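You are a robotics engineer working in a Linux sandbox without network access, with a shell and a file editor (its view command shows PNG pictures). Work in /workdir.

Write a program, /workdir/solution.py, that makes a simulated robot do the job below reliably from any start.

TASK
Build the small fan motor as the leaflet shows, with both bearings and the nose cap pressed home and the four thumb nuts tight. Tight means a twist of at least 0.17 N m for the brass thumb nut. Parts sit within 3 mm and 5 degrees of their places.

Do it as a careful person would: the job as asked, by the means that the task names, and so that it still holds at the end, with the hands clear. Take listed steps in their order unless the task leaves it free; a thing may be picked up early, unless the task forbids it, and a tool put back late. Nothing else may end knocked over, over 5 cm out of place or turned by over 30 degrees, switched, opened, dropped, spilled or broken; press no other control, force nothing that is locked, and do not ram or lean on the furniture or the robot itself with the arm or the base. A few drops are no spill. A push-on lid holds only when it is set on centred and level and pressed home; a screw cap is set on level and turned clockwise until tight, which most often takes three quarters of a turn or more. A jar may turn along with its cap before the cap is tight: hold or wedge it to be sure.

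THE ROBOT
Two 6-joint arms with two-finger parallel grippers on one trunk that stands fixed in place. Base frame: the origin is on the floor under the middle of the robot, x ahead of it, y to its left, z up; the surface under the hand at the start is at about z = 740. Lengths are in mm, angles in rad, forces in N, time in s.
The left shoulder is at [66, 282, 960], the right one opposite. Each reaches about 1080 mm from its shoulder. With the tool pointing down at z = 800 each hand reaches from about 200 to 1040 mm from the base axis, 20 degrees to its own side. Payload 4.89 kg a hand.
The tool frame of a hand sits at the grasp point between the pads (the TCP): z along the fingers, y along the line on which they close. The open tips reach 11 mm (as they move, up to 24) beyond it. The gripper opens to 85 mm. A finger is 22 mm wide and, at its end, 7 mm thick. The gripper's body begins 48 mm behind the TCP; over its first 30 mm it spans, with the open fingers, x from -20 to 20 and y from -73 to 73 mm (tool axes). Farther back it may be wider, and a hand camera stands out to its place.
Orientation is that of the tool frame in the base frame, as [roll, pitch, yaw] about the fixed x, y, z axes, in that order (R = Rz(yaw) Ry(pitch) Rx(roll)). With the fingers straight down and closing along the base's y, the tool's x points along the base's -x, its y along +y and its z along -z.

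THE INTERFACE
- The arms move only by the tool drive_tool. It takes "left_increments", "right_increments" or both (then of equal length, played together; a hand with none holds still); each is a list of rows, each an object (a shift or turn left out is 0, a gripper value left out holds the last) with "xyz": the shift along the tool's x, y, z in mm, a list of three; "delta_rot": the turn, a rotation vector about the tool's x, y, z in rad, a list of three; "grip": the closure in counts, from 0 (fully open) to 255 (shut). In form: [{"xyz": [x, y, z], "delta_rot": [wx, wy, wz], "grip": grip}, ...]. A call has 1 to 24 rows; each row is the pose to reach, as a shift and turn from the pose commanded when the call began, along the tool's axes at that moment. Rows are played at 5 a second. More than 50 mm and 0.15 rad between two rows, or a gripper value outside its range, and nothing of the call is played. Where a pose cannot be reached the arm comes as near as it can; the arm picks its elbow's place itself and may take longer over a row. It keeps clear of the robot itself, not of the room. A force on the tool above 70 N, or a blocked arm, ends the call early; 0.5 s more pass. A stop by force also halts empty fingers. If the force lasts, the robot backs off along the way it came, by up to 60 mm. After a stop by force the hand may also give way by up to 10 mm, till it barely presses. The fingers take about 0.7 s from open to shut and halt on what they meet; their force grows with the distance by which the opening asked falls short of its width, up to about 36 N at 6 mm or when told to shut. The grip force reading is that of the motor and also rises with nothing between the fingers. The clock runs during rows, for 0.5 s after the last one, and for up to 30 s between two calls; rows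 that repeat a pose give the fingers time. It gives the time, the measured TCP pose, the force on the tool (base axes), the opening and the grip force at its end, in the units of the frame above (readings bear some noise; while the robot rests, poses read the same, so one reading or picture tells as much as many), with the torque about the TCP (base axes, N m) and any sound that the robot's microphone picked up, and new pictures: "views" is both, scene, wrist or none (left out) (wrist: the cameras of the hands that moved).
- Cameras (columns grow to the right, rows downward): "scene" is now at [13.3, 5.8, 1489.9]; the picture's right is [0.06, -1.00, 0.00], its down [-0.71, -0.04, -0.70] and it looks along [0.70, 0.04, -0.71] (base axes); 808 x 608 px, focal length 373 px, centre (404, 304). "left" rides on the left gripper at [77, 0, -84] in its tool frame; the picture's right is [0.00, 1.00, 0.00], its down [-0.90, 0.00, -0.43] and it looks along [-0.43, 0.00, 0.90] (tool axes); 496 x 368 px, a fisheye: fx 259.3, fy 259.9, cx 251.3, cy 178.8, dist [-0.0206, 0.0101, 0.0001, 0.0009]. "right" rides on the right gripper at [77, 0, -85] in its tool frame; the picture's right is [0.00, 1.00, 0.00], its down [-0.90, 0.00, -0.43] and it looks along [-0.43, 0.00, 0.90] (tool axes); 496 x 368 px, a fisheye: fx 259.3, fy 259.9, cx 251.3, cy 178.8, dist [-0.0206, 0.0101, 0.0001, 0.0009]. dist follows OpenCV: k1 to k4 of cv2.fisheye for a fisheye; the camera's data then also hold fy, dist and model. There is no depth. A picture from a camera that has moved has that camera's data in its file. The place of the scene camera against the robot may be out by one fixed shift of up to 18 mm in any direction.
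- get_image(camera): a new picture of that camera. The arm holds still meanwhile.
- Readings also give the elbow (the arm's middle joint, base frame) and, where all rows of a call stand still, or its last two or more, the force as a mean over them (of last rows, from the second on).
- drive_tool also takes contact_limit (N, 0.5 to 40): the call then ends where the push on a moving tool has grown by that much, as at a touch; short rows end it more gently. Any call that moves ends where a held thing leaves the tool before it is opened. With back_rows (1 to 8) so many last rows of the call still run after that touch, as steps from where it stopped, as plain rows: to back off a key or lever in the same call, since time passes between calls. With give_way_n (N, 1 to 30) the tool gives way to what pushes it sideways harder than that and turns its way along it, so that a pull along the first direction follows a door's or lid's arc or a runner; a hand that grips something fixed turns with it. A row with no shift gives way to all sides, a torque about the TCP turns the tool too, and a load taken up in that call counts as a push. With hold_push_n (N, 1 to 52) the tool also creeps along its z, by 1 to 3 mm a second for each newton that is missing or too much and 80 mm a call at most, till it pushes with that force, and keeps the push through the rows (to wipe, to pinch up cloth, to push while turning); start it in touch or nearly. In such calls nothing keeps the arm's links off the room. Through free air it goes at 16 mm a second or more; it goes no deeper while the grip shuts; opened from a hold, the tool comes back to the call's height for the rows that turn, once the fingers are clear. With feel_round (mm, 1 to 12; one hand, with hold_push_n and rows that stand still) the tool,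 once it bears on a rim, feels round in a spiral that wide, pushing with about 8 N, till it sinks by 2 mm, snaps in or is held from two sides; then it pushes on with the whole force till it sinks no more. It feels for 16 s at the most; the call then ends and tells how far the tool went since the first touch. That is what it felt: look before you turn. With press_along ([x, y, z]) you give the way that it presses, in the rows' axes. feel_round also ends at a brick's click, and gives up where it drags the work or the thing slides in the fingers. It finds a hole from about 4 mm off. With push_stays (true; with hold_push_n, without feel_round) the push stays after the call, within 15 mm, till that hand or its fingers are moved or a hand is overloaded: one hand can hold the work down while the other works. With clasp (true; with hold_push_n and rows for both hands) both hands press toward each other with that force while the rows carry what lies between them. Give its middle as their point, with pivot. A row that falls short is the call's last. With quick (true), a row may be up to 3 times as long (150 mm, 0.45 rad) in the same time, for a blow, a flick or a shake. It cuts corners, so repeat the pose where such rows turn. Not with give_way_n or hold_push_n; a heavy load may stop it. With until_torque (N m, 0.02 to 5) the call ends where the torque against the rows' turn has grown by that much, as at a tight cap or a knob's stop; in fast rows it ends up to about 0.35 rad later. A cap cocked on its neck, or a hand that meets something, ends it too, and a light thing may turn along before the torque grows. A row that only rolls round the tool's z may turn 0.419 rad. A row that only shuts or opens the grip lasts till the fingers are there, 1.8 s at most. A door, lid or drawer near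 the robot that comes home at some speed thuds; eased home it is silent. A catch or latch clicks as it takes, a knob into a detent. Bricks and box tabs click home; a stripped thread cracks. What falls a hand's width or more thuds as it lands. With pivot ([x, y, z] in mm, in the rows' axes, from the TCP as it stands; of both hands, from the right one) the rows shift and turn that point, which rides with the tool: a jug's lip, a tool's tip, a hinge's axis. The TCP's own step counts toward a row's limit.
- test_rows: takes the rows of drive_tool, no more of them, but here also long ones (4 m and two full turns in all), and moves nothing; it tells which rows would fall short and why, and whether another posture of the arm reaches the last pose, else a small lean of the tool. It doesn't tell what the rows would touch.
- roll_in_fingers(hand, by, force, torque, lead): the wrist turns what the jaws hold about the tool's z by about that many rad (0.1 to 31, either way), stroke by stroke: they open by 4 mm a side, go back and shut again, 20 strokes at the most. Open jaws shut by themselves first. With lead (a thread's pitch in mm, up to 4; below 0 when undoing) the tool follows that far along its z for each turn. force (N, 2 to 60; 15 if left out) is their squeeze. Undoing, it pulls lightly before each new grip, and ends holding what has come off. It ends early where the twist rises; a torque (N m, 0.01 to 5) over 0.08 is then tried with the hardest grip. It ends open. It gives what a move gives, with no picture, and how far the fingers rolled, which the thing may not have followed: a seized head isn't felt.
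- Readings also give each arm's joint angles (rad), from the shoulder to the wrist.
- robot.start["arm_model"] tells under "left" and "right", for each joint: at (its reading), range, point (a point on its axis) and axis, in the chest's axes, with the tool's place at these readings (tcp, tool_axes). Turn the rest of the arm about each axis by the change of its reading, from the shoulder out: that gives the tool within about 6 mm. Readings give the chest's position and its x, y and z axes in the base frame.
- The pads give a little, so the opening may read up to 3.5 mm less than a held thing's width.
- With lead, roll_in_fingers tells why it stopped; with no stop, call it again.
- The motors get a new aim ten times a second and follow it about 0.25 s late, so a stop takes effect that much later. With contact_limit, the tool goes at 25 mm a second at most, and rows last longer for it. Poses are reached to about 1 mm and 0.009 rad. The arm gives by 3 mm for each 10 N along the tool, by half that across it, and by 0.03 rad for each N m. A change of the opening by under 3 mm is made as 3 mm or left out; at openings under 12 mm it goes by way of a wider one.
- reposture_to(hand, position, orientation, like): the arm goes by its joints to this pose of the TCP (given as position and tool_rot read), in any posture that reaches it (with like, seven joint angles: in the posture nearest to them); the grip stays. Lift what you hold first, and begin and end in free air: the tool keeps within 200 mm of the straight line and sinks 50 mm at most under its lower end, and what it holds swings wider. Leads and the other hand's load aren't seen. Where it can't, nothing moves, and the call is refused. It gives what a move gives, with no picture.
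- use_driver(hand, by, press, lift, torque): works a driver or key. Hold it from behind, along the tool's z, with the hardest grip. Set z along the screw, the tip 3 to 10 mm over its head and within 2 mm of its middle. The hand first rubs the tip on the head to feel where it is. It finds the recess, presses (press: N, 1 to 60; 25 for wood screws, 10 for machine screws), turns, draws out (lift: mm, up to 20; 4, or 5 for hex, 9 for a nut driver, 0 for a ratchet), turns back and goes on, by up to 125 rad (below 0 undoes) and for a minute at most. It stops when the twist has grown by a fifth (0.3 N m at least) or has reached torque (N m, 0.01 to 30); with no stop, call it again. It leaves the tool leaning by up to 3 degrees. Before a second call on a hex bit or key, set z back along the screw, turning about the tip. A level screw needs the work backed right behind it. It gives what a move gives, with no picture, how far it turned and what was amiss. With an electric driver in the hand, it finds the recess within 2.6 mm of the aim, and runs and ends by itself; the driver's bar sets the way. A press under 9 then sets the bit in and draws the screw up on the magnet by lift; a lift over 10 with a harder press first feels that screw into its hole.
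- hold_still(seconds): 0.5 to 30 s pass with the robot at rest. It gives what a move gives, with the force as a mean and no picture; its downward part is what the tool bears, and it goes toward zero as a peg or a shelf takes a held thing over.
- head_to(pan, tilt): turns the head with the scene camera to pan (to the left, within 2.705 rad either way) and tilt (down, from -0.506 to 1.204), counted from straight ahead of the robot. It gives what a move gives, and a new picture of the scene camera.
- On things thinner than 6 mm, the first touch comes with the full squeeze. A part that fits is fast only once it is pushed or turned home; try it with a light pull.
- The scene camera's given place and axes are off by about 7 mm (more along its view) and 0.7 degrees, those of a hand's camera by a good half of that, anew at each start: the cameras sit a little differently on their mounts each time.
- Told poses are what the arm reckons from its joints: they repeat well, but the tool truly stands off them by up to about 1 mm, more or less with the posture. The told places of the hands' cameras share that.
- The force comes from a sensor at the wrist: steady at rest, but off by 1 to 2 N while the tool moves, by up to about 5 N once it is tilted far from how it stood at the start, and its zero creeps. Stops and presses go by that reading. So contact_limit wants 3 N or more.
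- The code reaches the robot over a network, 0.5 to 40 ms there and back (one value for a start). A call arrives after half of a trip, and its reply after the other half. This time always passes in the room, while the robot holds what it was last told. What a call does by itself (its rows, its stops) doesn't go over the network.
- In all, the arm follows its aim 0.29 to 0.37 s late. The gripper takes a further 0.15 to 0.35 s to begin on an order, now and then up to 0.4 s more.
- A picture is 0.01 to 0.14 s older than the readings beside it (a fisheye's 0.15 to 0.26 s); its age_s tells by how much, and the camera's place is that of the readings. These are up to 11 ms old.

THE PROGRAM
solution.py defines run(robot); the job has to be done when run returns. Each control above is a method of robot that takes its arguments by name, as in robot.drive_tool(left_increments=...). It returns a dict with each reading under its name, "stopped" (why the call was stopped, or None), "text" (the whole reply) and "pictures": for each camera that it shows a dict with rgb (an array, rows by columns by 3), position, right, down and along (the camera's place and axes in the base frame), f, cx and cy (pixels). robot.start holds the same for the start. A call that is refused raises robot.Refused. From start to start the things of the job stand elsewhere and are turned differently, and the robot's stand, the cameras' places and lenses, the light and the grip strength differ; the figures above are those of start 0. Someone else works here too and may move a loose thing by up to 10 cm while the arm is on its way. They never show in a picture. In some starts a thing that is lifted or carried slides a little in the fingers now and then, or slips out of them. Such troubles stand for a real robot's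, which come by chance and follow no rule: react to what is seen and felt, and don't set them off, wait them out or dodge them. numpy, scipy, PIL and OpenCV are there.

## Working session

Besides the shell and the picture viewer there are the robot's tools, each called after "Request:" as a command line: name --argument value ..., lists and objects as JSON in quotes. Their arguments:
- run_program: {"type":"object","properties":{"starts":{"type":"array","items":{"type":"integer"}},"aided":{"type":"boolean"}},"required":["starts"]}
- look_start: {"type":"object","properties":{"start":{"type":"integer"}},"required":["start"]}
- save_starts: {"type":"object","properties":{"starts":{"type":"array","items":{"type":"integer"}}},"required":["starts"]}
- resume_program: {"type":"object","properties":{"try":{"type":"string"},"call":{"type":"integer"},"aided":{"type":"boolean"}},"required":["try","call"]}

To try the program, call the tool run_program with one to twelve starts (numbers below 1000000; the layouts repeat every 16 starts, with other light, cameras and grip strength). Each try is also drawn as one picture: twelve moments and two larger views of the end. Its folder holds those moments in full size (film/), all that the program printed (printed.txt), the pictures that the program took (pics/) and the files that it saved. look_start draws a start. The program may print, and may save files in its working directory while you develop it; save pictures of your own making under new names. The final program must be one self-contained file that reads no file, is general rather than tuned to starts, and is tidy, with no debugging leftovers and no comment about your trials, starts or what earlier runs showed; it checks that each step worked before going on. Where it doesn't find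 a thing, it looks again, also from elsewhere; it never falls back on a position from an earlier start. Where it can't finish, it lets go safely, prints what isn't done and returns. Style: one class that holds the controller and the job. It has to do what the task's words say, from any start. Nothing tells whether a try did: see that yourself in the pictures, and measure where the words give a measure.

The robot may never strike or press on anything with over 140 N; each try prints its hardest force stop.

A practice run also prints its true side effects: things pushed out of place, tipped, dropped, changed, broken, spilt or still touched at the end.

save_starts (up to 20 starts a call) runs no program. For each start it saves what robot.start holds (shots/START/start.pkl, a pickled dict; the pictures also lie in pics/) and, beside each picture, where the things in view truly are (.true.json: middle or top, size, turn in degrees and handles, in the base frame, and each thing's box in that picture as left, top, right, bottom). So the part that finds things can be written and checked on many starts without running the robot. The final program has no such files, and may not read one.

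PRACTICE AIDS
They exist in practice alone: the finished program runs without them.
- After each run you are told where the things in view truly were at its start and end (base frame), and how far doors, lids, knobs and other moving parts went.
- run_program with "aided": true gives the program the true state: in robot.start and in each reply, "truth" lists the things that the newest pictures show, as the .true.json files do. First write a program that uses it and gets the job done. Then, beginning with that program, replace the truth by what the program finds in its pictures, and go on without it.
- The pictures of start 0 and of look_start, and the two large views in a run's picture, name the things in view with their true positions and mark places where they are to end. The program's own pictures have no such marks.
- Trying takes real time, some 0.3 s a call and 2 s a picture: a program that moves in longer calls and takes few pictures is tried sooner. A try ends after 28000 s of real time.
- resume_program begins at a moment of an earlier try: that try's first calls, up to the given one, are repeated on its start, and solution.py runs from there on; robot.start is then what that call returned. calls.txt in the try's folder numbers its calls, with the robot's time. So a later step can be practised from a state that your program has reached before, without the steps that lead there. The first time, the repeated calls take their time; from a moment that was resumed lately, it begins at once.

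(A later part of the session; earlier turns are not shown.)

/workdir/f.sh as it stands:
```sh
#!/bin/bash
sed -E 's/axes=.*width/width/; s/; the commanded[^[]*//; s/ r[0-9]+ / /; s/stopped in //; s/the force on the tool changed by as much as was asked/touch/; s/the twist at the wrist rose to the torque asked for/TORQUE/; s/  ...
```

Request:
run_program --starts '[48,51,52,53,55,56,57,58,59,60,61,63]' --aided true

```text
start 48: the program ran to its end; ended at 2989 s after 786 calls; force stops 0; side effects: none; picture: runs/015_start48/film.png
truly, at the start (base frame, mm): short spacer middle [685.0, 375.0, 763.0], turned 110.0 degrees; long spacer middle [770.0, -263.0, 766.0], turned -95.0 degrees; short spacer middle [775.0, 340.0, 763.0], turned -101.0 degrees; long spacer middle [636.0, -61.0, 754.0], turned -161.0 degrees; short spacer middle [722.0, 298.0, 763.0], turned 58.0 degrees; long spacer middle [863.0, -393.0, 754.0], turned -70.0 degrees; short spacer middle [882.0, 413.0, 763.0], turned -95.0 degrees; long spacer middle [765.0, -375.0, 754.0], turned -124.0 degrees; wound stator middle [646.0, 217.0, 770.0], turned 175.0 degrees; cage rotor middle [826.0, 155.0, 815.0], turned 89.0 degrees; motor front plate middle [731.0, -126.0, 761.0], turned -117.0 degrees; shaft collar middle [799.0, 405.0, 759.0], turned 139.0 degrees; blue fan middle [889.0, -166.0, 763.0], turned -170.0 degrees; sealed bearing middle [640.0, 337.0, 754.0], turned -144.0 degrees; sealed bearing middle [721.0, 417.0, 756.0], turned 45.0 degrees; brass thumb nut middle [934.0, -33.0, 764.0], turned 13.0 degrees
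truly, at the end (base frame, mm): short spacer middle [780.0, 61.0, 775.0], turned 104.0 degrees; short spacer middle [779.0, -1.0, 775.0], turned -67.0 degrees; long spacer middle [780.0, -1.0, 816.0], turned -54.0 degrees; long spacer middle [780.0, 62.0, 816.0], turned -137.0 degrees; wound stator middle [811.0, 30.0, 794.0], turned 180.0 degrees; cage rotor middle [811.0, 30.0, 833.0], turned 89.0 degrees; motor front plate middle [811.0, 30.0, 839.0], turned -90.0 degrees; shaft collar middle [811.0, 30.0, 857.0], turned 142.0 degrees; blue fan middle [808.0, 29.0, 875.0], turned -161.0 degrees; sealed bearing middle [811.0, 30.0, 845.0], turned -155.0 degrees; brass thumb nut middle [780.0, 61.0, 848.0], turned -18.0 degrees; brass thumb nut middle [842.0, -1.0, 848.0], turned -54.0 degrees; brass thumb nut middle [842.0, 61.0, 848.0], turned 21.0 degrees; brass thumb nut middle [780.0, -1.0, 848.0], turned -137.0 degrees; nose cap middle [811.0, 30.0, 899.0], turned 102.0 degrees; khaki work shorts middle [778.0, -694.0, 775.0], its own corners (two of the hem, then the upper outer ends) [[765.0, -742.0, 741.0], [886.0, -734.0, 741.0], [895.0, -626.0, 744.0], [747.0, -602.0, 743.0]], the middle of its top edge [851.0, -673.0, 741.0], 17% lying open
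The motor is built.
real 8061 s cpu 309 s

start 51: the program ran to its end; ended at 2474 s after 665 calls; force stops 0; side effects: none; picture: runs/015_start51/film.png
truly, at the start (base frame, mm): short spacer middle [804.0, 356.0, 763.0], turned 166.0 degrees; long spacer middle [508.0, -247.0, 766.0], turned 167.0 degrees; short spacer middle [712.0, 401.0, 763.0], turned -118.0 degrees; long spacer middle [623.0, -231.0, 766.0], turned 29.0 degrees; short spacer middle [814.0, 408.0, 751.0], turned 162.0 degrees; long spacer middle [789.0, -356.0, 766.0], turned 35.0 degrees; short spacer middle [544.0, 431.0, 751.0], turned 140.0 degrees; long spacer middle [677.0, -388.0, 754.0], turned -164.0 degrees; wound stator middle [517.0, 2.0, 770.0], turned 38.0 degrees; cage rotor middle [763.0, 137.0, 815.0], turned -146.0 degrees; motor front plate middle [505.0, -122.0, 761.0], turned -2.0 degrees; shaft collar middle [780.0, 437.0, 749.0], turned 2.0 degrees; blue fan middle [720.0, -139.0, 763.0], turned -90.0 degrees; sealed bearing middle [484.0, 283.0, 751.0], turned 164.0 degrees; sealed bearing middle [711.0, 341.0, 756.0], turned 16.0 degrees; brass thumb nut middle [616.0, -187.0, 764.0], turned -107.0 degrees
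truly, at the end (base frame, mm): long spacer middle [629.0, -2.0, 816.0], turned 180.0 degrees; short spacer middle [629.0, -1.0, 775.0], turned -75.0 degrees; long spacer middle [630.0, 60.0, 816.0], turned 49.0 degrees; short spacer middle [691.0, -3.0, 775.0], turned 121.0 degrees; long spacer middle [691.0, -3.0, 816.0], turned 19.0 degrees; short spacer middle [629.0, 60.0, 775.0], turned -114.0 degrees; wound stator middle [660.0, 28.0, 794.0], turned 0.0 degrees; cage rotor middle [660.0, 29.0, 833.0], turned -146.0 degrees; motor front plate middle [660.0, 29.0, 839.0], turned 0.0 degrees; shaft collar middle [660.0, 29.0, 857.0], turned -129.0 degrees; blue fan middle [661.0, 25.0, 875.0], turned -89.0 degrees; sealed bearing middle [660.0, 29.0, 845.0], turned 165.0 degrees; brass thumb nut middle [629.0, -2.0, 848.0], turned -85.0 degrees; brass thumb nut middle [691.0, -2.0, 848.0], turned -130.0 degrees; brass thumb nut middle [629.0, 60.0, 848.0], turned -117.0 degrees; brass thumb nut middle [691.0, 60.0, 848.0], turned 92.0 degrees
The motor is built.
real 6901 s cpu 174 s

start 52: the program ran to its end; ended at 2719 s after 717 calls; force stops 0; side effects: none; picture: runs/015_start52/film.png
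truly, at the start (base frame, mm): short spacer middle [685.0, 187.0, 763.0], turned 170.0 degrees; long spacer middle [849.0, -416.0, 766.0], turned -150.0 degrees; short spacer middle [838.0, 261.0, 763.0], turned 87.0 degrees; long spacer middle [942.0, -149.0, 766.0], turned -161.0 degrees; short spacer middle [674.0, 291.0, 751.0], turned -65.0 degrees; long spacer middle [867.0, -506.0, 766.0], turned -104.0 degrees; short spacer middle [787.0, 179.0, 763.0], turned 65.0 degrees; long spacer middle [676.0, -450.0, 766.0], turned 99.0 degrees; wound stator middle [783.0, 56.0, 770.0], turned 30.0 degrees; cage rotor middle [663.0, 30.0, 815.0], turned -113.0 degrees; motor front plate middle [658.0, -333.0, 761.0], turned 84.0 degrees; shaft collar middle [836.0, 187.0, 759.0], turned 26.0 degrees; blue fan middle [870.0, -289.0, 763.0], turned -90.0 degrees; sealed bearing middle [953.0, 118.0, 756.0], turned 102.0 degrees; sealed bearing middle [756.0, 338.0, 744.0], turned -110.0 degrees; brass thumb nut middle [638.0, -207.0, 752.0], turned 91.0 degrees
truly, at the end (base frame, mm): long spacer middle [842.0, -90.0, 816.0], turned -139.0 degrees; short spacer middle [842.0, -89.0, 775.0], turned -151.0 degrees; long spacer middle [780.0, -90.0, 816.0], turned 152.0 degrees; short spacer middle [780.0, -89.0, 775.0], turned -25.0 degrees; short spacer middle [780.0, -151.0, 775.0], turned 112.0 degrees; long spacer middle [780.0, -152.0, 816.0], turned 115.0 degrees; wound stator middle [811.0, -121.0, 794.0], turned 90.0 degrees; cage rotor middle [811.0, -121.0, 833.0], turned -114.0 degrees; motor front plate middle [811.0, -121.0, 839.0], turned 90.0 degrees; shaft collar middle [811.0, -121.0, 857.0], turned 28.0 degrees; blue fan middle [812.0, -125.0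, 875.0], turned -90.0 degrees; sealed bearing middle [811.0, -121.0, 845.0], turned 104.0 degrees; brass thumb nut middle [780.0, -90.0, 848.0], turned 79.0 degrees; brass thumb nut middle [780.0, -152.0, 848.0], turned -49.0 degrees; brass thumb nut middle [842.0, -90.0, 848.0], turned 115.0 degrees; brass thumb nut middle [842.0, -152.0, 848.0], turned -87.0 degrees
The motor is built.
real 7390 s cpu 233 s

start 53: the program ran to its end; ended at 2603 s after 678 calls; force stops 0; side effects: none; picture: runs/015_start53/film.png
truly, at the start (base frame, mm): short spacer middle [571.0, 256.0, 763.0], turned -120.0 degrees; long spacer middle [675.0, -383.0, 766.0], turned 110.0 degrees; short spacer middle [646.0, 285.0, 746.0], turned -8.0 degrees; long spacer middle [524.0, -295.0, 746.0], turned 90.0 degrees; short spacer middle [853.0, 218.0, 763.0], turned 149.0 degrees; long spacer middle [726.0, -508.0, 766.0], turned 4.0 degrees; short spacer middle [821.0, 194.0, 763.0], turned -107.0 degrees; long spacer middle [735.0, -454.0, 766.0], turned -142.0 degrees; wound stator middle [603.0, 36.0, 770.0], turned 93.0 degrees; cage rotor middle [813.0, -149.0, 815.0], turned 171.0 degrees; motor front plate middle [631.0, -308.0, 761.0], turned -79.0 degrees; shaft collar middle [710.0, 262.0, 759.0], turned -81.0 degrees; blue fan middle [770.0, -288.0, 763.0], turned -90.0 degrees; sealed bearing middle [842.0, 107.0, 756.0], turned 15.0 degrees; sealed bearing middle [705.0, 189.0, 756.0], turned -68.0 degrees; brass thumb nut middle [551.0, -415.0, 764.0], turned 154.0 degrees
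truly, at the end (base frame, mm): short spacer middle [678.0, -90.0, 775.0], turned -66.0 degrees; short spacer middle [740.0, -152.0, 775.0], turned 23.0 degrees; long spacer middle [740.0, -151.0, 816.0], turned -48.0 degrees; long spacer middle [678.0, -90.0, 816.0], turned -10.0 degrees; short spacer middle [678.0, -152.0, 775.0], turned -22.0 degrees; long spacer middle [678.0, -152.0, 816.0], turned -128.0 degrees; wound stator middle [709.0, -121.0, 794.0], turned 90.0 degrees; cage rotor middle [709.0, -121.0, 833.0], turned 169.0 degrees; motor front plate middle [709.0, -121.0, 839.0], turned -89.0 degrees; shaft collar middle [709.0, -120.0, 857.0], turned -80.0 degrees; blue fan middle [709.0, -124.0, 875.0], turned -90.0 degrees; sealed bearing middle [709.0, -121.0, 845.0], turned -51.0 degrees; brass thumb nut middle [678.0, -90.0, 848.0], turned 153.0 degrees; brass thumb nut middle [678.0, -152.0, 848.0], turned 4.0 degrees; brass thumb nut middle [740.0, -152.0, 848.0], turned -60.0 degrees; brass thumb nut middle [740.0, -90.0, 848.0], turned -156.0 degrees
The motor is built.
real 7210 s cpu 212 s

start 55: the program ran to its end; ended at 2425 s after 643 calls; force stops 0; side effects: none; picture: runs/015_start55/film.png
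truly, at the start (base frame, mm): short spacer middle [569.0, 233.0, 763.0], turned 53.0 degrees; long spacer middle [530.0, -292.0, 746.0], turned 90.0 degrees; short spacer middle [624.0, 363.0, 751.0], turned 98.0 degrees; long spacer middle [630.0, -379.0, 766.0], turned 93.0 degrees; short spacer middle [588.0, 358.0, 751.0], turned -26.0 degrees; long spacer middle [813.0, -481.0, 754.0], turned -115.0 degrees; short spacer middle [715.0, 363.0, 751.0], turned -20.0 degrees; long spacer middle [747.0, -502.0, 754.0], turned 66.0 degrees; wound stator middle [564.0, 26.0, 770.0], turned 177.0 degrees; cage rotor middle [713.0, 111.0, 815.0], turned -27.0 degrees; motor front plate middle [620.0, -230.0, 761.0], turned -90.0 degrees; shaft collar middle [753.0, 208.0, 759.0], turned 17.0 degrees; blue fan middle [770.0, -239.0, 763.0], turned -90.0 degrees; sealed bearing middle [564.0, 146.0, 756.0], turned -69.0 degrees; sealed bearing middle [659.0, 326.0, 753.0], turned -176.0 degrees; brass thumb nut middle [887.0, -222.0, 755.0], turned -27.0 degrees
truly, at the end (base frame, mm): short spacer middle [680.0, -101.0, 775.0], turned 32.0 degrees; long spacer middle [741.0, -101.0, 816.0], turned -3.0 degrees; short spacer middle [742.0, -101.0, 775.0], turned 152.0 degrees; short spacer middle [680.0, -38.0, 775.0], turned 23.0 degrees; long spacer middle [680.0, -38.0, 816.0], turned -129.0 degrees; long spacer middle [679.0, -100.0, 816.0], turned 81.0 degrees; wound stator middle [711.0, -69.0, 794.0], turned 180.0 degrees; cage rotor middle [711.0, -69.0, 833.0], turned -28.0 degrees; motor front plate middle [711.0, -69.0, 839.0], turned -90.0 degrees; shaft collar middle [711.0, -69.0, 857.0], turned 17.0 degrees; blue fan middle [711.0, -73.0, 875.0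], turned -91.0 degrees; sealed bearing middle [711.0, -69.0, 845.0], turned 97.0 degrees; brass thumb nut middle [741.0, -101.0, 848.0], turned -46.0 degrees; brass thumb nut middle [742.0, -39.0, 848.0], turned 113.0 degrees; brass thumb nut middle [680.0, -38.0, 848.0], turned 97.0 degrees; brass thumb nut middle [679.0, -100.0, 848.0], turned 160.0 degrees
The motor is built.
real 6956 s cpu 216 s

start 56: the program ran to its end; ended at 2859 s after 768 calls; force stops 0; side effects: none; picture: runs/015_start56/film.png
truly, at the start (base frame, mm): short spacer middle [548.0, 246.0, 763.0], turned 147.0 degrees; long spacer middle [589.0, -319.0, 766.0], turned 134.0 degrees; short spacer middle [540.0, 359.0, 763.0], turned -98.0 degrees; long spacer middle [622.0, -276.0, 766.0], turned 75.0 degrees; short spacer middle [530.0, 390.0, 751.0], turned -150.0 degrees; long spacer middle [705.0, -428.0, 754.0], turned 31.0 degrees; short spacer middle [793.0, 381.0, 746.0], turned 176.0 degrees; long spacer middle [627.0, -383.0, 766.0], turned 2.0 degrees; wound stator middle [514.0, -43.0, 770.0], turned 139.0 degrees; cage rotor middle [686.0, 118.0, 815.0], turned -91.0 degrees; motor front plate middle [556.0, -189.0, 761.0], turned -155.0 degrees; shaft collar middle [664.0, 267.0, 759.0], turned -92.0 degrees; blue fan middle [720.0, -189.0, 763.0], turned -90.0 degrees; sealed bearing middle [710.0, 450.0, 744.0], turned -115.0 degrees; brass thumb nut middle [706.0, -340.0, 764.0], turned -113.0 degrees; brass thumb nut middle [798.0, -370.0, 764.0], turned -144.0 degrees
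truly, at the end (base frame, mm): short spacer middle [629.0, -52.0, 775.0], turned -15.0 degrees; long spacer middle [630.0, 10.0, 816.0], turned 49.0 degrees; short spacer middle [630.0, 10.0, 775.0], turned -115.0 degrees; long spacer middle [691.0, -53.0, 816.0], turned -83.0 degrees; short spacer middle [691.0, -52.0, 775.0], turned -165.0 degrees; long spacer middle [629.0, -52.0, 816.0], turned 17.0 degrees; wound stator middle [660.0, -21.0, 794.0], turned 180.0 degrees; cage rotor middle [660.0, -21.0, 833.0], turned -91.0 degrees; motor front plate middle [660.0, -21.0, 839.0], turned 180.0 degrees; shaft collar middle [661.0, -21.0, 857.0], turned -55.0 degrees; blue fan middle [661.0, -25.0, 875.0], turned -90.0 degrees; sealed bearing middle [660.0, -21.0, 845.0], turned -94.0 degrees; brass thumb nut middle [691.0, 10.0, 848.0], turned -86.0 degrees; brass thumb nut middle [691.0, -52.0, 848.0], turned -155.0 degrees; brass thumb nut middle [629.0, 10.0, 848.0], turned 53.0 degrees; brass thumb nut middle [629.0, -52.0, 848.0], turned -114.0 degrees
The motor is built.
real 7978 s cpu 273 s

start 57: the program ran to its end; ended at 2641 s after 675 calls; force stops 0; side effects: none; picture: runs/015_start57/film.png
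truly, at the start (base frame, mm): short spacer middle [685.0, 343.0, 763.0], turned 8.0 degrees; long spacer middle [634.0, -413.0, 754.0], turned -143.0 degrees; short spacer middle [873.0, 363.0, 763.0], turned 14.0 degrees; long spacer middle [782.0, -218.0, 766.0], turned 108.0 degrees; short spacer middle [962.0, 332.0, 751.0], turned 33.0 degrees; long spacer middle [819.0, -425.0, 754.0], turned -66.0 degrees; short spacer middle [815.0, 335.0, 763.0], turned 60.0 degrees; long spacer middle [674.0, -407.0, 766.0], turned 57.0 degrees; wound stator middle [715.0, 119.0, 770.0], turned -123.0 degrees; cage rotor middle [652.0, -30.0, 815.0], turned 81.0 degrees; motor front plate middle [681.0, -234.0, 761.0], turned -89.0 degrees; shaft collar middle [692.0, 396.0, 747.0], turned -42.0 degrees; blue fan middle [865.0, -171.0, 763.0], turned 4.0 degrees; sealed bearing middle [962.0, 105.0, 752.0], turned -157.0 degrees; sealed bearing middle [831.0, 385.0, 744.0], turned 68.0 degrees; brass thumb nut middle [954.0, -253.0, 764.0], turned 110.0 degrees
truly, at the end (base frame, mm): short spacer middle [780.0, -51.0, 775.0], turned -15.0 degrees; long spacer middle [779.0, 11.0, 816.0], turned -159.0 degrees; short spacer middle [780.0, 11.0, 775.0], turned 75.0 degrees; long spacer middle [780.0, -51.0, 816.0], turned 108.0 degrees; wound stator middle [810.0, -20.0, 794.0], turned -90.0 degrees; cage rotor middle [811.0, -20.0, 833.0], turned 80.0 degrees; motor front plate middle [811.0, -20.0, 839.0], turned 0.0 degrees; shaft collar middle [811.0, -20.0, 857.0], turned 33.0 degrees; blue fan middle [815.0, -21.0, 875.0], turned -17.0 degrees; sealed bearing middle [811.0, -20.0, 845.0], turned -165.0 degrees; brass thumb nut middle [780.0, 11.0, 848.0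], turned 97.0 degrees; brass thumb nut middle [841.0, -51.0, 848.0], turned -134.0 degrees; brass thumb nut middle [842.0, 11.0, 848.0], turned 33.0 degrees; brass thumb nut middle [779.0, -51.0, 848.0], turned -23.0 degrees; nose cap middle [811.0, -20.0, 899.0], turned 53.0 degrees; khaki work shorts middle [778.0, -744.0, 775.0], its own corners (two of the hem, then the upper outer ends) [[765.0, -792.0, 741.0], [886.0, -784.0, 741.0], [895.0, -676.0, 744.0], [747.0, -652.0, 743.0]], the middle of its top edge [851.0, -723.0, 741.0], 17% lying open
The motor is built.
real 7239 s cpu 243 s

start 58: the program ran to its end; ended at 2659 s after 694 calls; force stops 0; side effects: none; picture: runs/015_start58/film.png
truly, at the start (base frame, mm): short spacer middle [590.0, 243.0, 763.0], turned 7.0 degrees; long spacer middle [551.0, -367.0, 766.0], turned 91.0 degrees; short spacer middle [722.0, 182.0, 763.0], turned -32.0 degrees; long spacer middle [742.0, -371.0, 766.0], turned 65.0 degrees; short spacer middle [575.0, 290.0, 746.0], turned -174.0 degrees; long spacer middle [713.0, -453.0, 766.0], turned -143.0 degrees; short spacer middle [824.0, 180.0, 763.0], turned -15.0 degrees; long spacer middle [666.0, -500.0, 766.0], turned -91.0 degrees; wound stator middle [546.0, -175.0, 770.0], turned 178.0 degrees; cage rotor middle [583.0, -69.0, 815.0], turned 119.0 degrees; motor front plate middle [570.0, -288.0, 761.0], turned 10.0 degrees; shaft collar middle [642.0, 268.0, 759.0], turned -29.0 degrees; blue fan middle [770.0, -288.0, 763.0], turned -90.0 degrees; sealed bearing middle [541.0, 178.0, 754.0], turned 98.0 degrees; sealed bearing middle [703.0, 275.0, 754.0], turned 33.0 degrees; brass thumb nut middle [684.0, -399.0, 764.0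], turned 64.0 degrees
truly, at the end (base frame, mm): short spacer middle [679.0, -88.0, 775.0], turned 15.0 degrees; long spacer middle [679.0, -89.0, 816.0], turned 76.0 degrees; short spacer middle [741.0, -151.0, 775.0], turned -25.0 degrees; long spacer middle [679.0, -151.0, 816.0], turned -129.0 degrees; short spacer middle [679.0, -151.0, 775.0], turned 18.0 degrees; long spacer middle [740.0, -151.0, 816.0], turned -106.0 degrees; wound stator middle [710.0, -120.0, 794.0], turned 179.0 degrees; cage rotor middle [709.0, -120.0, 833.0], turned 126.0 degrees; motor front plate middle [710.0, -120.0, 839.0], turned 0.0 degrees; shaft collar middle [710.0, -120.0, 857.0], turned -31.0 degrees; blue fan middle [710.0, -123.0, 875.0], turned -90.0 degrees; sealed bearing middle [710.0, -120.0, 845.0], turned 105.0 degrees; brass thumb nut middle [679.0, -89.0, 848.0], turned 60.0 degrees; brass thumb nut middle [741.0, -89.0, 848.0], turned 172.0 degrees; brass thumb nut middle [679.0, -151.0, 848.0], turned 8.0 degrees; brass thumb nut middle [741.0, -151.0, 848.0], turned 152.0 degrees
The motor is built.
real 7839 s cpu 209 s

start 59: the program ran to its end; ended at 2494 s after 640 calls; force stops 0; side effects: none; picture: runs/015_start59/film.png
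truly, at the start (base frame, mm): short spacer middle [485.0, 300.0, 763.0], turned -90.0 degrees; long spacer middle [515.0, -274.0, 766.0], turned -118.0 degrees; short spacer middle [665.0, 414.0, 763.0], turned -64.0 degrees; long spacer middle [643.0, -272.0, 766.0], turned -177.0 degrees; short spacer middle [490.0, 418.0, 763.0], turned 126.0 degrees; long spacer middle [524.0, -389.0, 754.0], turned -111.0 degrees; short spacer middle [733.0, 344.0, 763.0], turned -67.0 degrees; long spacer middle [537.0, -351.0, 766.0], turned 35.0 degrees; wound stator middle [459.0, 66.0, 770.0], turned 104.0 degrees; cage rotor middle [643.0, 166.0, 815.0], turned -83.0 degrees; motor front plate middle [477.0, -145.0, 761.0], turned 176.0 degrees; shaft collar middle [738.0, 390.0, 759.0], turned 75.0 degrees; blue fan middle [670.0, -139.0, 763.0], turned -90.0 degrees; sealed bearing middle [665.0, 285.0, 756.0], turned -74.0 degrees; sealed bearing middle [592.0, 352.0, 756.0], turned -31.0 degrees; brass thumb nut middle [817.0, -135.0, 750.0], turned 77.0 degrees
truly, at the end (base frame, mm): short spacer middle [579.0, 61.0, 775.0], turned -23.0 degrees; long spacer middle [641.0, -2.0, 816.0], turned 168.0 degrees; short spacer middle [641.0, -1.0, 775.0], turned 173.0 degrees; long spacer middle [580.0, 60.0, 816.0], turned -127.0 degrees; short spacer middle [579.0, -1.0, 775.0], turned -23.0 degrees; long spacer middle [579.0, -2.0, 816.0], turned 49.0 degrees; wound stator middle [610.0, 30.0, 794.0], turned 90.0 degrees; cage rotor middle [610.0, 30.0, 833.0], turned -82.0 degrees; motor front plate middle [610.0, 30.0, 839.0], turned 180.0 degrees; shaft collar middle [610.0, 30.0, 857.0], turned 74.0 degrees; blue fan middle [611.0, 26.0, 875.0], turned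 -91.0 degrees; sealed bearing middle [610.0, 30.0, 845.0], turned -74.0 degrees; brass thumb nut middle [580.0, 61.0, 848.0], turned 123.0 degrees; brass thumb nut middle [641.0, -2.0, 848.0], turned 64.0 degrees; brass thumb nut middle [641.0, 60.0, 848.0], turned 103.0 degrees; brass thumb nut middle [579.0, -1.0, 848.0], turned 104.0 degrees
The motor is built.
real 7328 s cpu 214 s

start 60: the program ran to its end; ended at 2764 s after 716 calls; force stops 0; side effects: none; picture: runs/015_start60/film.png
truly, at the start (base frame, mm): short spacer middle [678.0, 398.0, 763.0], turned 109.0 degrees; long spacer middle [650.0, -275.0, 766.0], turned 167.0 degrees; short spacer middle [691.0, 450.0, 751.0], turned 123.0 degrees; long spacer middle [660.0, -202.0, 766.0], turned 71.0 degrees; short spacer middle [685.0, 365.0, 763.0], turned -90.0 degrees; long spacer middle [774.0, -380.0, 754.0], turned -102.0 degrees; short spacer middle [919.0, 360.0, 763.0], turned -21.0 degrees; long spacer middle [672.0, -378.0, 746.0], turned 0.0 degrees; wound stator middle [689.0, 201.0, 770.0], turned 65.0 degrees; cage rotor middle [847.0, 216.0, 815.0], turned -62.0 degrees; motor front plate middle [736.0, -156.0, 761.0], turned 82.0 degrees; shaft collar middle [711.0, 396.0, 759.0], turned -176.0 degrees; blue fan middle [870.0, -139.0, 763.0], turned -90.0 degrees; sealed bearing middle [921.0, 241.0, 756.0], turned -121.0 degrees; sealed bearing middle [867.0, 354.0, 756.0], turned 86.0 degrees; brass thumb nut middle [810.0, -240.0, 764.0], turned -90.0 degrees
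truly, at the end (base frame, mm): short spacer middle [780.0, 62.0, 775.0], turned 162.0 degrees; short spacer middle [841.0, -1.0, 775.0], turned 155.0 degrees; long spacer middle [780.0, 0.0, 816.0], turned 85.0 degrees; short spacer middle [779.0, -1.0, 775.0], turned 13.0 degrees; long spacer middle [779.0, 62.0, 816.0], turned -119.0 degrees; long spacer middle [841.0, 0.0, 816.0], turned 176.0 degrees; wound stator middle [810.0, 31.0, 794.0], turned 90.0 degrees; cage rotor middle [810.0, 31.0, 833.0], turned -62.0 degrees; motor front plate middle [810.0, 31.0, 839.0], turned 90.0 degrees; shaft collar middle [811.0, 31.0, 857.0], turned -177.0 degrees; blue fan middle [811.0, 27.0, 875.0], turned -90.0 degrees; sealed bearing middle [810.0, 31.0, 845.0], turned -135.0 degrees; brass thumb nut middle [779.0, 62.0, 848.0], turned -91.0 degrees; brass thumb nut middle [779.0, 0.0, 848.0], turned -37.0 degrees; brass thumb nut middle [841.0, 0.0, 848.0], turned 94.0 degrees; brass thumb nut middle [841.0, 62.0, 848.0], turned -107.0 degrees
The motor is built.
real 7543 s cpu 236 s

start 61: the program ran to its end; ended at 2344 s after 621 calls; force stops 0; side effects: none; picture: runs/015_start61/film.png
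truly, at the start (base frame, mm): short spacer middle [535.0, 250.0, 763.0], turned -90.0 degrees; long spacer middle [593.0, -246.0, 766.0], turned -104.0 degrees; short spacer middle [761.0, 278.0, 763.0], turned -99.0 degrees; long spacer middle [528.0, -312.0, 766.0], turned -123.0 degrees; short spacer middle [516.0, 400.0, 751.0], turned 163.0 degrees; long spacer middle [694.0, -354.0, 766.0], turned 179.0 degrees; short spacer middle [771.0, 354.0, 763.0], turned 137.0 degrees; long spacer middle [698.0, -398.0, 766.0], turned 100.0 degrees; wound stator middle [506.0, 49.0, 770.0], turned 166.0 degrees; cage rotor middle [689.0, 103.0, 815.0], turned -123.0 degrees; motor front plate middle [819.0, -397.0, 758.0], turned -82.0 degrees; shaft collar middle [609.0, 383.0, 747.0], turned 149.0 degrees; blue fan middle [720.0, -189.0, 763.0], turned -90.0 degrees; sealed bearing middle [797.0, 131.0, 756.0], turned 103.0 degrees; sealed bearing middle [666.0, 254.0, 756.0], turned -97.0 degrees; brass thumb nut middle [790.0, -53.0, 764.0], turned 114.0 degrees
truly, at the end (base frame, mm): short spacer middle [629.0, 11.0, 775.0], turned -45.0 degrees; long spacer middle [690.0, -51.0, 816.0], turned -130.0 degrees; short spacer middle [629.0, -51.0, 775.0], turned -61.0 degrees; long spacer middle [628.0, -51.0, 816.0], turned -168.0 degrees; short spacer middle [690.0, -51.0, 775.0], turned -163.0 degrees; long spacer middle [629.0, 12.0, 816.0], turned 164.0 degrees; wound stator middle [660.0, -20.0, 794.0], turned 180.0 degrees; cage rotor middle [659.0, -19.0, 833.0], turned -123.0 degrees; motor front plate middle [659.0, -20.0, 839.0], turned -90.0 degrees; shaft collar middle [659.0, -20.0, 857.0], turned -92.0 degrees; blue fan middle [659.0, -24.0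, 875.0], turned -91.0 degrees; sealed bearing middle [659.0, -20.0, 845.0], turned 105.0 degrees; brass thumb nut middle [690.0, -51.0, 848.0], turned 70.0 degrees; brass thumb nut middle [690.0, 11.0, 848.0], turned -178.0 degrees; brass thumb nut middle [628.0, -51.0, 848.0], turned -71.0 degrees; brass thumb nut middle [628.0, 11.0, 848.0], turned -6.0 degrees
The motor is built.
real 6816 s cpu 177 s

start 63: the program ran to its end; ended at 2309 s after 599 calls; force stops 0; side effects: none; picture: runs/015_start63/film.png
truly, at the start (base frame, mm): short spacer middle [621.0, 306.0, 751.0], turned -115.0 degrees; long spacer middle [749.0, -376.0, 766.0], turned -139.0 degrees; short spacer middle [756.0, 266.0, 763.0], turned 139.0 degrees; long spacer middle [584.0, -383.0, 754.0], turned 46.0 degrees; short spacer middle [632.0, 247.0, 763.0], turned -4.0 degrees; long spacer middle [701.0, -528.0, 754.0], turned 96.0 degrees; short spacer middle [811.0, 187.0, 763.0], turned -44.0 degrees; long spacer middle [766.0, -527.0, 754.0], turned -115.0 degrees; wound stator middle [626.0, -171.0, 770.0], turned 125.0 degrees; cage rotor middle [717.0, 17.0, 815.0], turned -86.0 degrees; motor front plate middle [670.0, -280.0, 761.0], turned -90.0 degrees; shaft collar middle [878.0, 268.0, 759.0], turned 42.0 degrees; blue fan middle [820.0, -288.0, 763.0], turned -90.0 degrees; sealed bearing middle [899.0, 11.0, 756.0], turned -51.0 degrees; sealed bearing middle [799.0, 255.0, 756.0], turned 129.0 degrees; brass thumb nut middle [637.0, -426.0, 764.0], turned -60.0 degrees
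truly, at the end (base frame, mm): long spacer middle [729.0, -151.0, 816.0], turned -124.0 degrees; short spacer middle [729.0, -90.0, 775.0], turned -170.0 degrees; short spacer middle [791.0, -90.0, 775.0], turned -9.0 degrees; long spacer middle [729.0, -89.0, 816.0], turned 81.0 degrees; short spacer middle [729.0, -151.0, 775.0], turned 2.0 degrees; long spacer middle [791.0, -90.0, 816.0], turned -96.0 degrees; wound stator middle [761.0, -120.0, 794.0], turned 90.0 degrees; cage rotor middle [760.0, -120.0, 833.0], turned -86.0 degrees; motor front plate middle [760.0, -121.0, 839.0], turned 180.0 degrees; shaft collar middle [760.0, -120.0, 857.0], turned 35.0 degrees; blue fan middle [761.0, -124.0, 875.0], turned -90.0 degrees; sealed bearing middle [760.0, -121.0, 845.0], turned -47.0 degrees; brass thumb nut middle [729.0, -151.0, 848.0], turned -87.0 degrees; brass thumb nut middle [729.0, -89.0, 848.0], turned 3.0 degrees; brass thumb nut middle [791.0, -151.0, 848.0], turned 90.0 degrees; brass thumb nut middle [791.0, -89.0, 848.0], turned -86.0 degrees
The motor is built.
real 7003 s cpu 194 s
```

```bash
cd /workdir; cp -r src /tmp/src_015; for s in 48 51 52 53 55 56 57 58 59 60 61 63; do echo "== $s"; grep -E "SETBACK|PUSH|DELIB|LACKING|FAR BASE|REFOUND|NOT IN|FELT|LOOK AGAIN|SLID|MISS|thud|crack|Trace" runs/015_start$s/log.txt | ./f.sh 110 | head -14; echo -n "   nuts/press: "; grep -E " roll | confirm nut" runs/015_start$s/log.txt | awk '{if ($5=="roll") {n++; t+=$6; last=$0} else {printf "%.1f%s ", t, (last ~ /torque asked/ ? "T" : "?"); n=0; t=0}}'; grep " press " runs/015_start$s/log.txt | awk '{printf " %s", $7}'; echo; done
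```

```text
== 48
c242 v96 t763 SETBACK the long spacer slipped out of the fingers
c256 v103 t820 SETBACK the long spacer slipped out of the fingers
c271 v110 t881 SETBACK the long spacer slipped out of the fingers
c774 v210 t2964 FELT [811.87  31.5  887.2 ] (first touch: [0.4, -0.6, -7.3])
   nuts/press: 38.1T 37.6T 36.9T 36.9T  1.49 0.39 1.54 0.54 0.39 0.29
== 51
c40 v45 t144 SETBACK the bearing is not where it was
c110 v63 t345 SETBACK the short spacer slipped out of the fingers
c133 v71 t415 FELT [629.17  60.65 769.3 ] ()
c189 v86 t581 FELT [661.52  29.96 769.63] (first touch: [1.1, -2.6, -16.0])
   nuts/press: 36.9T 36.9T 36.9T 37.8T  0.69 -0.31 0.84 -0.16 0.19 -0.01
== 52
c125 v59 t413 SETBACK the short spacer slipped out of the fingers
   SOUND 144 thud
c144 v66 t470 SETBACK the short spacer slipped out of the fingers
c187 v79 t613 FELT [779.59 -89.23 769.  ] ()
c222 v88 t739 SETBACK the stator slipped out of the fingers
   nuts/press: 38.0T 37.6T 37.8T 36.9T  0.69 -0.31 0.74 -0.36 -0.21 -0.31
== 53
c68 v47 t220 SETBACK the short spacer slipped out of the fingers
c96 v55 t305 FELT [ 678.36 -152.16  768.41] (first touch: [-0.3, -1.7, 0.0])
c321 v119 t1013 SETBACK the bearing slipped out of the fingers
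c367 v134 t1186 SETBACK the nut slipped out of the fingers
c502 v152 t1844 FELT [676.6  -89.23 844.8 ] (first touch: [-1.3, -0.5, 0.1])
c503 v152 t1846 NOT IN
   nuts/press: 36.9T 37.6T 36.9T 36.9T  0.89 -0.01 1.34 0.14 0.09 -0.11
== 55
c165 v72 t495 FELT [710.78 -69.73 769.5 ] (first touch: [-0.3, 1.1, -16.0])
   nuts/press: 36.9T 37.6T 36.9T 36.9T  1.09 -0.01 1.04 0.04 0.49 0.29
== 56
c162 v71 t508 SETBACK the stator slipped out of the fingers
c179 v79 t560 SLID stator [1.07 0.   6.77] 0.00 0.67
c179 v79 t560 SETBACK the stator has slid in the fingers
c181 v79 t568 SETBACK the stator slipped out of the fingers
c268 v106 t833 SETBACK the long spacer slipped out of the fingers
c300 v118 t924 SETBACK the long spacer slipped out of the fingers
c346 v135 t1064 SETBACK the plate slipped out of the fingers
c362 v142 t1113 SETBACK the plate slipped out of the fingers
c413 v160 t1290 SETBACK the bearing slipped out of the fingers
c454 v172 t1421 SETBACK the nut slipped out of the fingers
   SOUND 696 thud
c696 v199 t2622 SETBACK the collar slipped out of the fingers
   nuts/press: 36.9T 37.6T 37.6T 37.6T  1.49 0.39 1.74 0.64 0.69 0.59
== 57
c32 v38 t90 LACKING Counter({'rotor': 1})
c54 v65 t204 SETBACK the bearing cannot be brought in as it is held
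c167 v98 t556 SETBACK the short spacer is not where it was
c223 v112 t748 FELT [812.84 -19.68 769.9 ] (first touch: [2.3, 1.1, -15.9])
   nuts/press: 36.9T 38.4T 36.9T 37.8T  0.99 0.09 1.24 0.24 0.19 0.09
== 58
c191 v82 t621 FELT [ 709.28 -118.54  793.5 ] (first touch: [-0.3, 1.4, -1.5])
c194 v82 t624 NOT IN
c203 v83 t647 FELT [ 708.81 -118.01  792.9 ] (first touch: [-1.1, 1.4, -16.0])
c206 v83 t650 NOT IN
c207 v83 t654 SETBACK the rotor does not go in
c209 v84 t661 SLID rotor [ 2.99 -0.   12.79] 0.00 0.42
c367 v133 t1154 SETBACK the nut is not where it was
c487 v146 t1770 SETBACK the nut slipped out of the fingers
   nuts/press: 36.9T 37.6T 36.9T 36.9T  0.99 -0.31 0.94 0.14 -0.61 -0.71
== 59
c255 v96 t783 SETBACK the plate slipped out of the fingers
c381 v120 t1287 FELT [642.31  60.88 841.2 ] (first touch: [0.0, 0.3, -0.4])
   nuts/press: 37.8T 37.9T 36.9T 36.9T  0.79 0.09 1.14 0.54 -0.71 -0.91
== 60
c40 v41 t150 SETBACK the bearing slipped out of the fingers
c97 v62 t347 SETBACK the short spacer is not where it was
c256 v106 t870 SETBACK the long spacer slipped out of the fingers
c475 v147 t1792 SETBACK the nut slipped out of the fingers
c545 v159 t2126 SETBACK the nut slipped out of the fingers
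   nuts/press: 37.6T 37.9T 37.6T 36.9T  1.19 0.29 1.24 0.34 0.39 0.29
== 61
c82 v55 t261 SETBACK the short spacer is not where it was
c378 v124 t1274 FELT [691.11  10.45 841.4 ] (first touch: [-0.1, -0.2, -0.2])
c609 v154 t2321 FELT [658.66 -21.43 889.65] (first touch: [-1.0, -2.5, 0.4])
   nuts/press: 37.8T 36.9T 37.6T 36.9T  1.09 0.19 1.14 0.34 0.49 0.39
== 63
   nuts/press: 36.9T 36.9T 36.9T 36.9T  1.09 -0.01 1.04 0.14 0.09 -0.01
```

View /workdir/runs/015_start55/film.png

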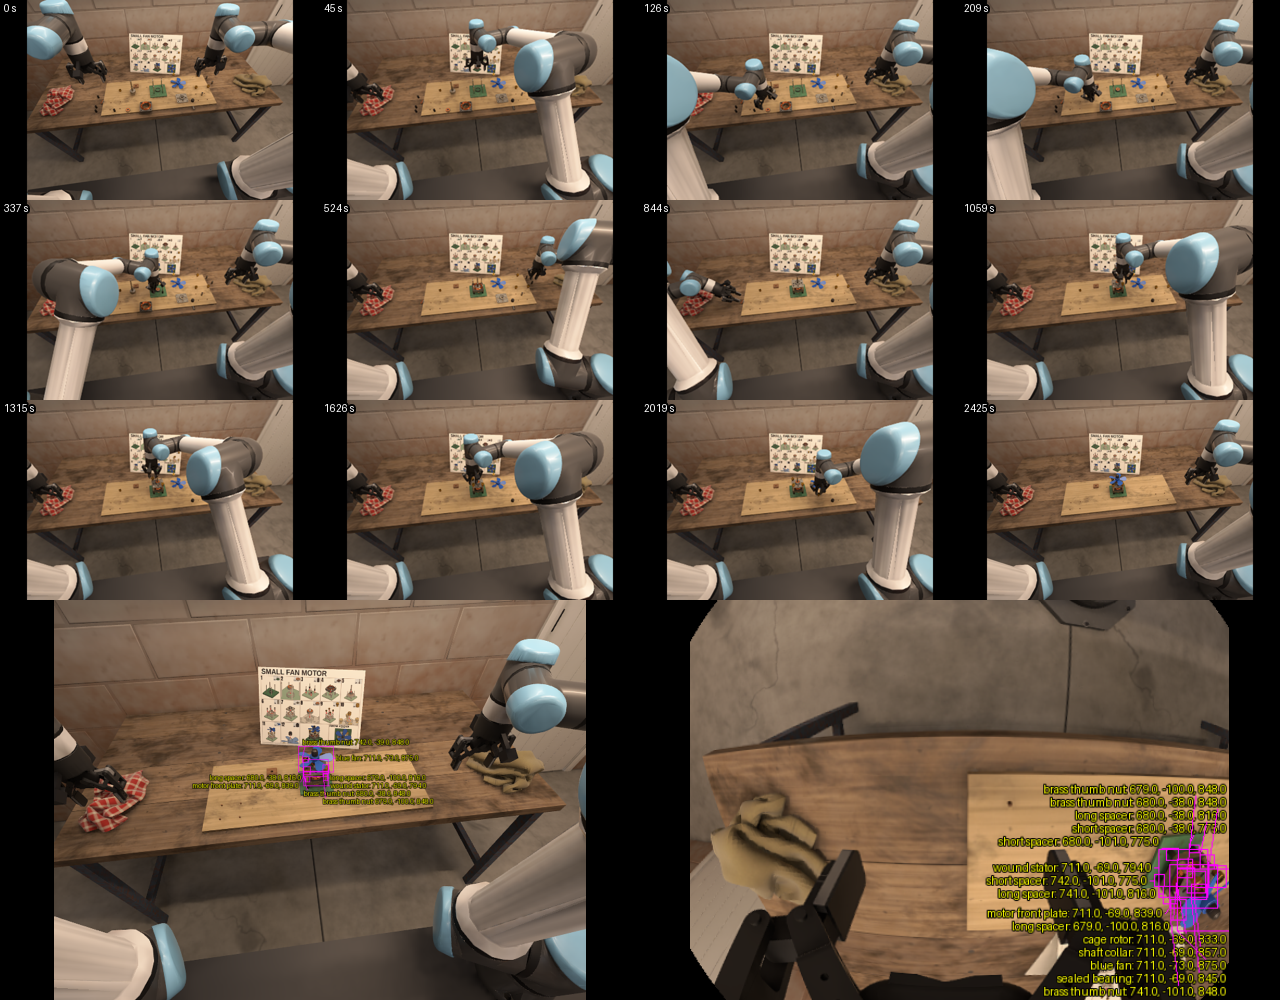

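```bash
cd /workdir; grep -E "^c(17[7-9]|18[0-9]|19[0-9]|20[0-9]|21[0-9]|22[0-9]|23[0-5]) " runs/015_start58/log.txt | grep -v -E " plan | fly " | ./f.sh 150 | head -60; echo; grep -h -E "mouth rotor|hold rotor|lowered .* 770" runs/015_*/log.txt | ./f.sh 130 | awk '{$1="";$2="";$3=""; print}' | paste -s -d'|' | sed 's/| *hold rotor/\nhold/g; s/mouth rotor \[[^]]*\]//g; s/ 770 ([^)]*)//g' | cut -c1-170
```

```text
c178 v80 t574 examine rotor [582.1 -68.7 815.3] tilt 0 m 0.61 [true [ 0.9 -0.3 -0.3] t0] [-0.52 -0.27 -0.  ] (0.59 0.56)
c179 v81 t579 examine rotor [582.1 -68.6 815.3] tilt 0 m 0.62 [true [ 0.9 -0.4 -0.3] t0] [-0.02  0.08 -0.  ] (0.59 0.56 0.55)
c181 v81 t584 at part rotor [582.1 -68.6 815.3] tilt 0 m 0.62 [true [ 0.9 -0.4 -0.3] t0] [-0.17 -0.17 -0.1 ]
c182 v81 t586 held name=rotor middle=[ 0.05  0.   55.75] width=10 lean=0.00 twist=0.00 9.50 38.90
c184 v82 t594 carried rotor [ 708.9 -119.2  929.6] [true [  1.1  -0.8 -25.6] t0]
c184 v82 t594 hold rotor [0.16 0.   0.37] 0.00 0.19
c184 v82 t594 base [ 0.05 -0.31  0.  ] -0.23 0.99
c186 v82 t599 mouth rotor [ 709.5 -119.5  858.6] [true [  0.5  -0.5 -25.6] t0] [-0.64 -0.07 -0.  ] 0.00
c188 v82 t601 STOP row 3 (right hand): touch[ 708.4 -119.5  914.1] (0.70 0.90 -1.50) 9.50
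c188 v82 t601 lowered 795.10 770 (0.70 0.90 -1.50)
c190 v82 t603 STOP row 3 (right hand): touch[ 708.4 -119.4  914.2] (0.40 1.00 -2.60) 9.50
c190 v82 t603 lowered 795.20 770 (0.40 1.00 -2.60)
c191 v82 t621 FELT [ 709.28 -118.54  793.5 ] (first touch: [-0.3, 1.4, -1.5])
c192 v82 t622 STOP row 3 (right hand): touch[ 709.2 -117.8  912.6] (0.70 0.50 -1.70) 9.50
c192 v82 t622 lowered 793.60 770 (0.70 0.50 -1.70)
c194 v82 t624 STOP row 3 (right hand): touch[ 708.6 -117.9  912.8] (1.30 0.70 -2.20) 9.50
c194 v82 t624 lowered 793.80 770 (1.30 0.70 -2.20)
c194 v82 t624 NOT IN
c196 v83 t629 carried rotor [ 708.6 -120.2  929.3] [true [  1.4  -0.8 -23.3] t1]
c196 v83 t629 hold rotor [0.11 0.   0.17] 0.00 0.19
c196 v83 t629 base [-0.08  0.17  0.  ] 1.59 0.99
c198 v83 t634 STOP row 13 (right hand): touch[ 709.2 -120.   928.3] (0.50 0.90 -2.20) 9.50
c198 v83 t634 mouth rotor [ 709.8 -120.   872.6] [true [  1.2  -1.  -23.6] t1] [-1.13  0.52 -0.  ] 0.00
c200 v83 t636 STOP row 3 (right hand): touch[ 708.7 -119.6  928.3] (0.20 0.60 -1.80) 9.50
c200 v83 t636 lowered 809.30 770 (0.20 0.60 -1.80)
c202 v83 t638 STOP row 3 (right hand): touch[ 708.7 -119.6  928. ] (0.40 0.90 -2.40) 9.50
c202 v83 t638 lowered 809.00 770 (0.40 0.90 -2.40)
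c203 v83 t647 STOP row 5 (right hand): it sank and bears again, or is held from two sides[ 707.8 -118.2  911.9] (0.40 0.90 -1.90) 9.50
c203 v83 t647 FELT [ 708.81 -118.01  792.9 ] (first touch: [-1.1, 1.4, -16.0])
c204 v83 t648 STOP row 3 (right hand): touch[ 708.  -118.1  911.9] (0.30 1.00 -2.40) 9.50
c204 v83 t648 lowered 792.91 770 (0.30 1.00 -2.40)
c206 v83 t650 STOP row 4 (right hand): touch[ 708.5 -117.9  912. ] (0.80 0.80 -2.30) 9.50
c206 v83 t650 lowered 793.01 770 (0.80 0.80 -2.30)
c206 v83 t650 NOT IN
c207 v83 t654 SETBACK the rotor does not go in
c207 v83 t654 === STEP 6 rotor
c207 v83 t654 put down [624.29   1.07 752.  ] 0 0.00 0
c209 v84 t661 carried rotor [623.6   1.2 840.6] [true [  1.4  -1.2 -23.6] t1]
c209 v84 t661 SLID rotor [ 2.99 -0.   12.79] 0.00 0.42
c209 v84 t661 put down [624.29   1.07 752.  ] 0 0.00 0
c210 v85 t663 carried rotor [624.3   1.4 840.5] [true [  3.7  -0.4 -10.5] t1]
c210 v85 t663 hold rotor [0.49 0.   1.76] 0.01 0.48
c211 v85 t666 STOP row 8 (right hand): touch[627.3   1.7 894.2] (0.40 1.00 -2.30) 9.50
c211 v85 t666 down rotor [624.    1.8 823.9] tilt 1 m 0.00 [true [ 4.  -0.8 -8.9] t1] [ 0.01  0.63 10.41]
c219 v87 t690 examine rotor [627.1  -0.5 815.3] tilt 0 m 0.61 [true [ 0.9  0.5 -0.3] t0] [ 3.13 -2.3   0.  ] (0.58 0.57)
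c226 v90 t713 examine rotor [626.5   0.3 815.3] tilt 0 m 0.62 [true [ 1.5 -0.3 -0.3] t0] [-0.59  0.77  0.  ] (0.56 0.57 0.58)
c228 v90 t718 at part rotor [626.5   0.3 815.3] tilt 0 m 0.62 [true [ 1.5 -0.3 -0.3] t0] [ 0.38 -0.38 -0.2 ]
c229 v90 t720 held name=rotor middle=[ 0.26  0.   55.55] width=10 lean=-0.00 twist=0.00 9.50 38.70
c232 v91 t729 carried rotor [ 708.5 -119.5  929.4] [true [ 0.5 -0.5 -0.4] t0]
c232 v91 t729 hold rotor [0.14 0.   0.25] 0.00 0.42
c232 v91 t729 base [-0.11  0.24  0.  ] -0.01 0.98
c234 v91 t734 mouth rotor [ 708.6 -119.5  856.3] [true [ 1.4 -0.5 -0.3] t0] [ 0.38  0.19 -0.  ] 0.00

   hold rotor [-0.03 -0. 0.57] 0.00 0.52|    [true [ 0.1 0.2 -0.4] t0] [-0.2 -0.08 -0. ] 0.00|   lowered 770.20|   lowered 770.88 770.92 (0.90 -0.40 -0.30)
hold [ 0.16 -0. 0.1 ] 0.01 0.49|    [true [-0.4 0.6 -0.2] t0] [-0.39 0.63 -0. ] 0.00|   lowered 785.60|   lowered 785.70|   lowered 769.63
hold [-0.22 0. 0.44] 0.01 0.53|    [true [-0.3 0.9 0.2] t0] [-0.55 -0.36 -0. ] 0.00|   lowered 770.00|   lowered 849.31 770.81 (0.50 -0.60 -0.30)|   lowered 833.11 770.81
hold [0.82 0. 2.24] 0.00 0.45|    [true [ 1.7 -0.5 -1.6] t0] [ 0.46 0.01 -0. ] 0.00|   lowered 771.56|   lowered 769.70 770.60 (0.50 -0.10 0.20)
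hold [0.35 0. 0.86] 0.01 0.50|    [true [-0.2 0. -0. ] t0] [ 0.32 -0.61 -0. ] 0.00|   lowered 785.70|   lowered 785.60|   lowered 769.60
hold [-0.16 0. 0.55] 0.01 0.52|    [true [ 0.4 0.6 -0.7] t0] [-0.4 0.13 -0. ] 0.00|   lowered 770.20|   lowered 833.41 770.91 (-0.80 0.00 -0.80)|   lowered 770.71 770.91 
hold [-0.23 0. 0.09] 0.01 0.48|    [true [-0.9 -0.3 0.2] t0] [ 0.76 -0.13 -0. ] 0.00|   lowered 785.90|   lowered 786.00|   lowered 769.90
hold [0.16 0. 0.37] 0.00 0.19|    [true [ 0.5 -0.5 -25.6] t0] [-0.64 -0.07 -0. ] 0.00|   lowered 795.10|   lowered 795.20|   lowered 793.60|   lowered 793.80
hold [0.11 0. 0.17] 0.00 0.19|    [true [ 1.2 -1. -23.6] t1] [-1.13 0.52 -0. ] 0.00|   lowered 809.30|   lowered 809.00|   lowered 792.91|   lowered 793.01
hold [0.49 0. 1.76] 0.01 0.48
hold [0.14 0. 0.25] 0.00 0.42|    [true [ 1.4 -0.5 -0.3] t0] [ 0.38 0.19 -0. ] 0.00|   lowered 770.10|   lowered 785.20 770.70 (0.80 -1.40 -0.50)|   lowered 771.90 770.70
hold [-0. 0. 0.36] 0.01 0.53|    [true [ 0.8 0.3 -0.2] t1] [-0.24 0.07 -0. ] 0.00|   lowered 769.90|   lowered 771.40 770.90 (-0.50 -0.10 -0.10)
hold [0.19 0. 0.41] 0.01 0.47|    [true [-0.3 -0.1 -0.2] t0] [-0.09 0.59 -0. ] 0.00|   lowered 770.00
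hold [-0.29 -0. -0.03] 0.01 0.49|    [true [ 0.4 -0.2 0.2] t0] [-0.42 -0.01 -0. ] 0.00|   lowered 769.90
hold [-0.23 0. 0.27] 0.01 0.45|    [true [-0.4 0.6 0.1] t0] [-0.27 0.22 -0. ] 0.00|   lowered 769.90
```

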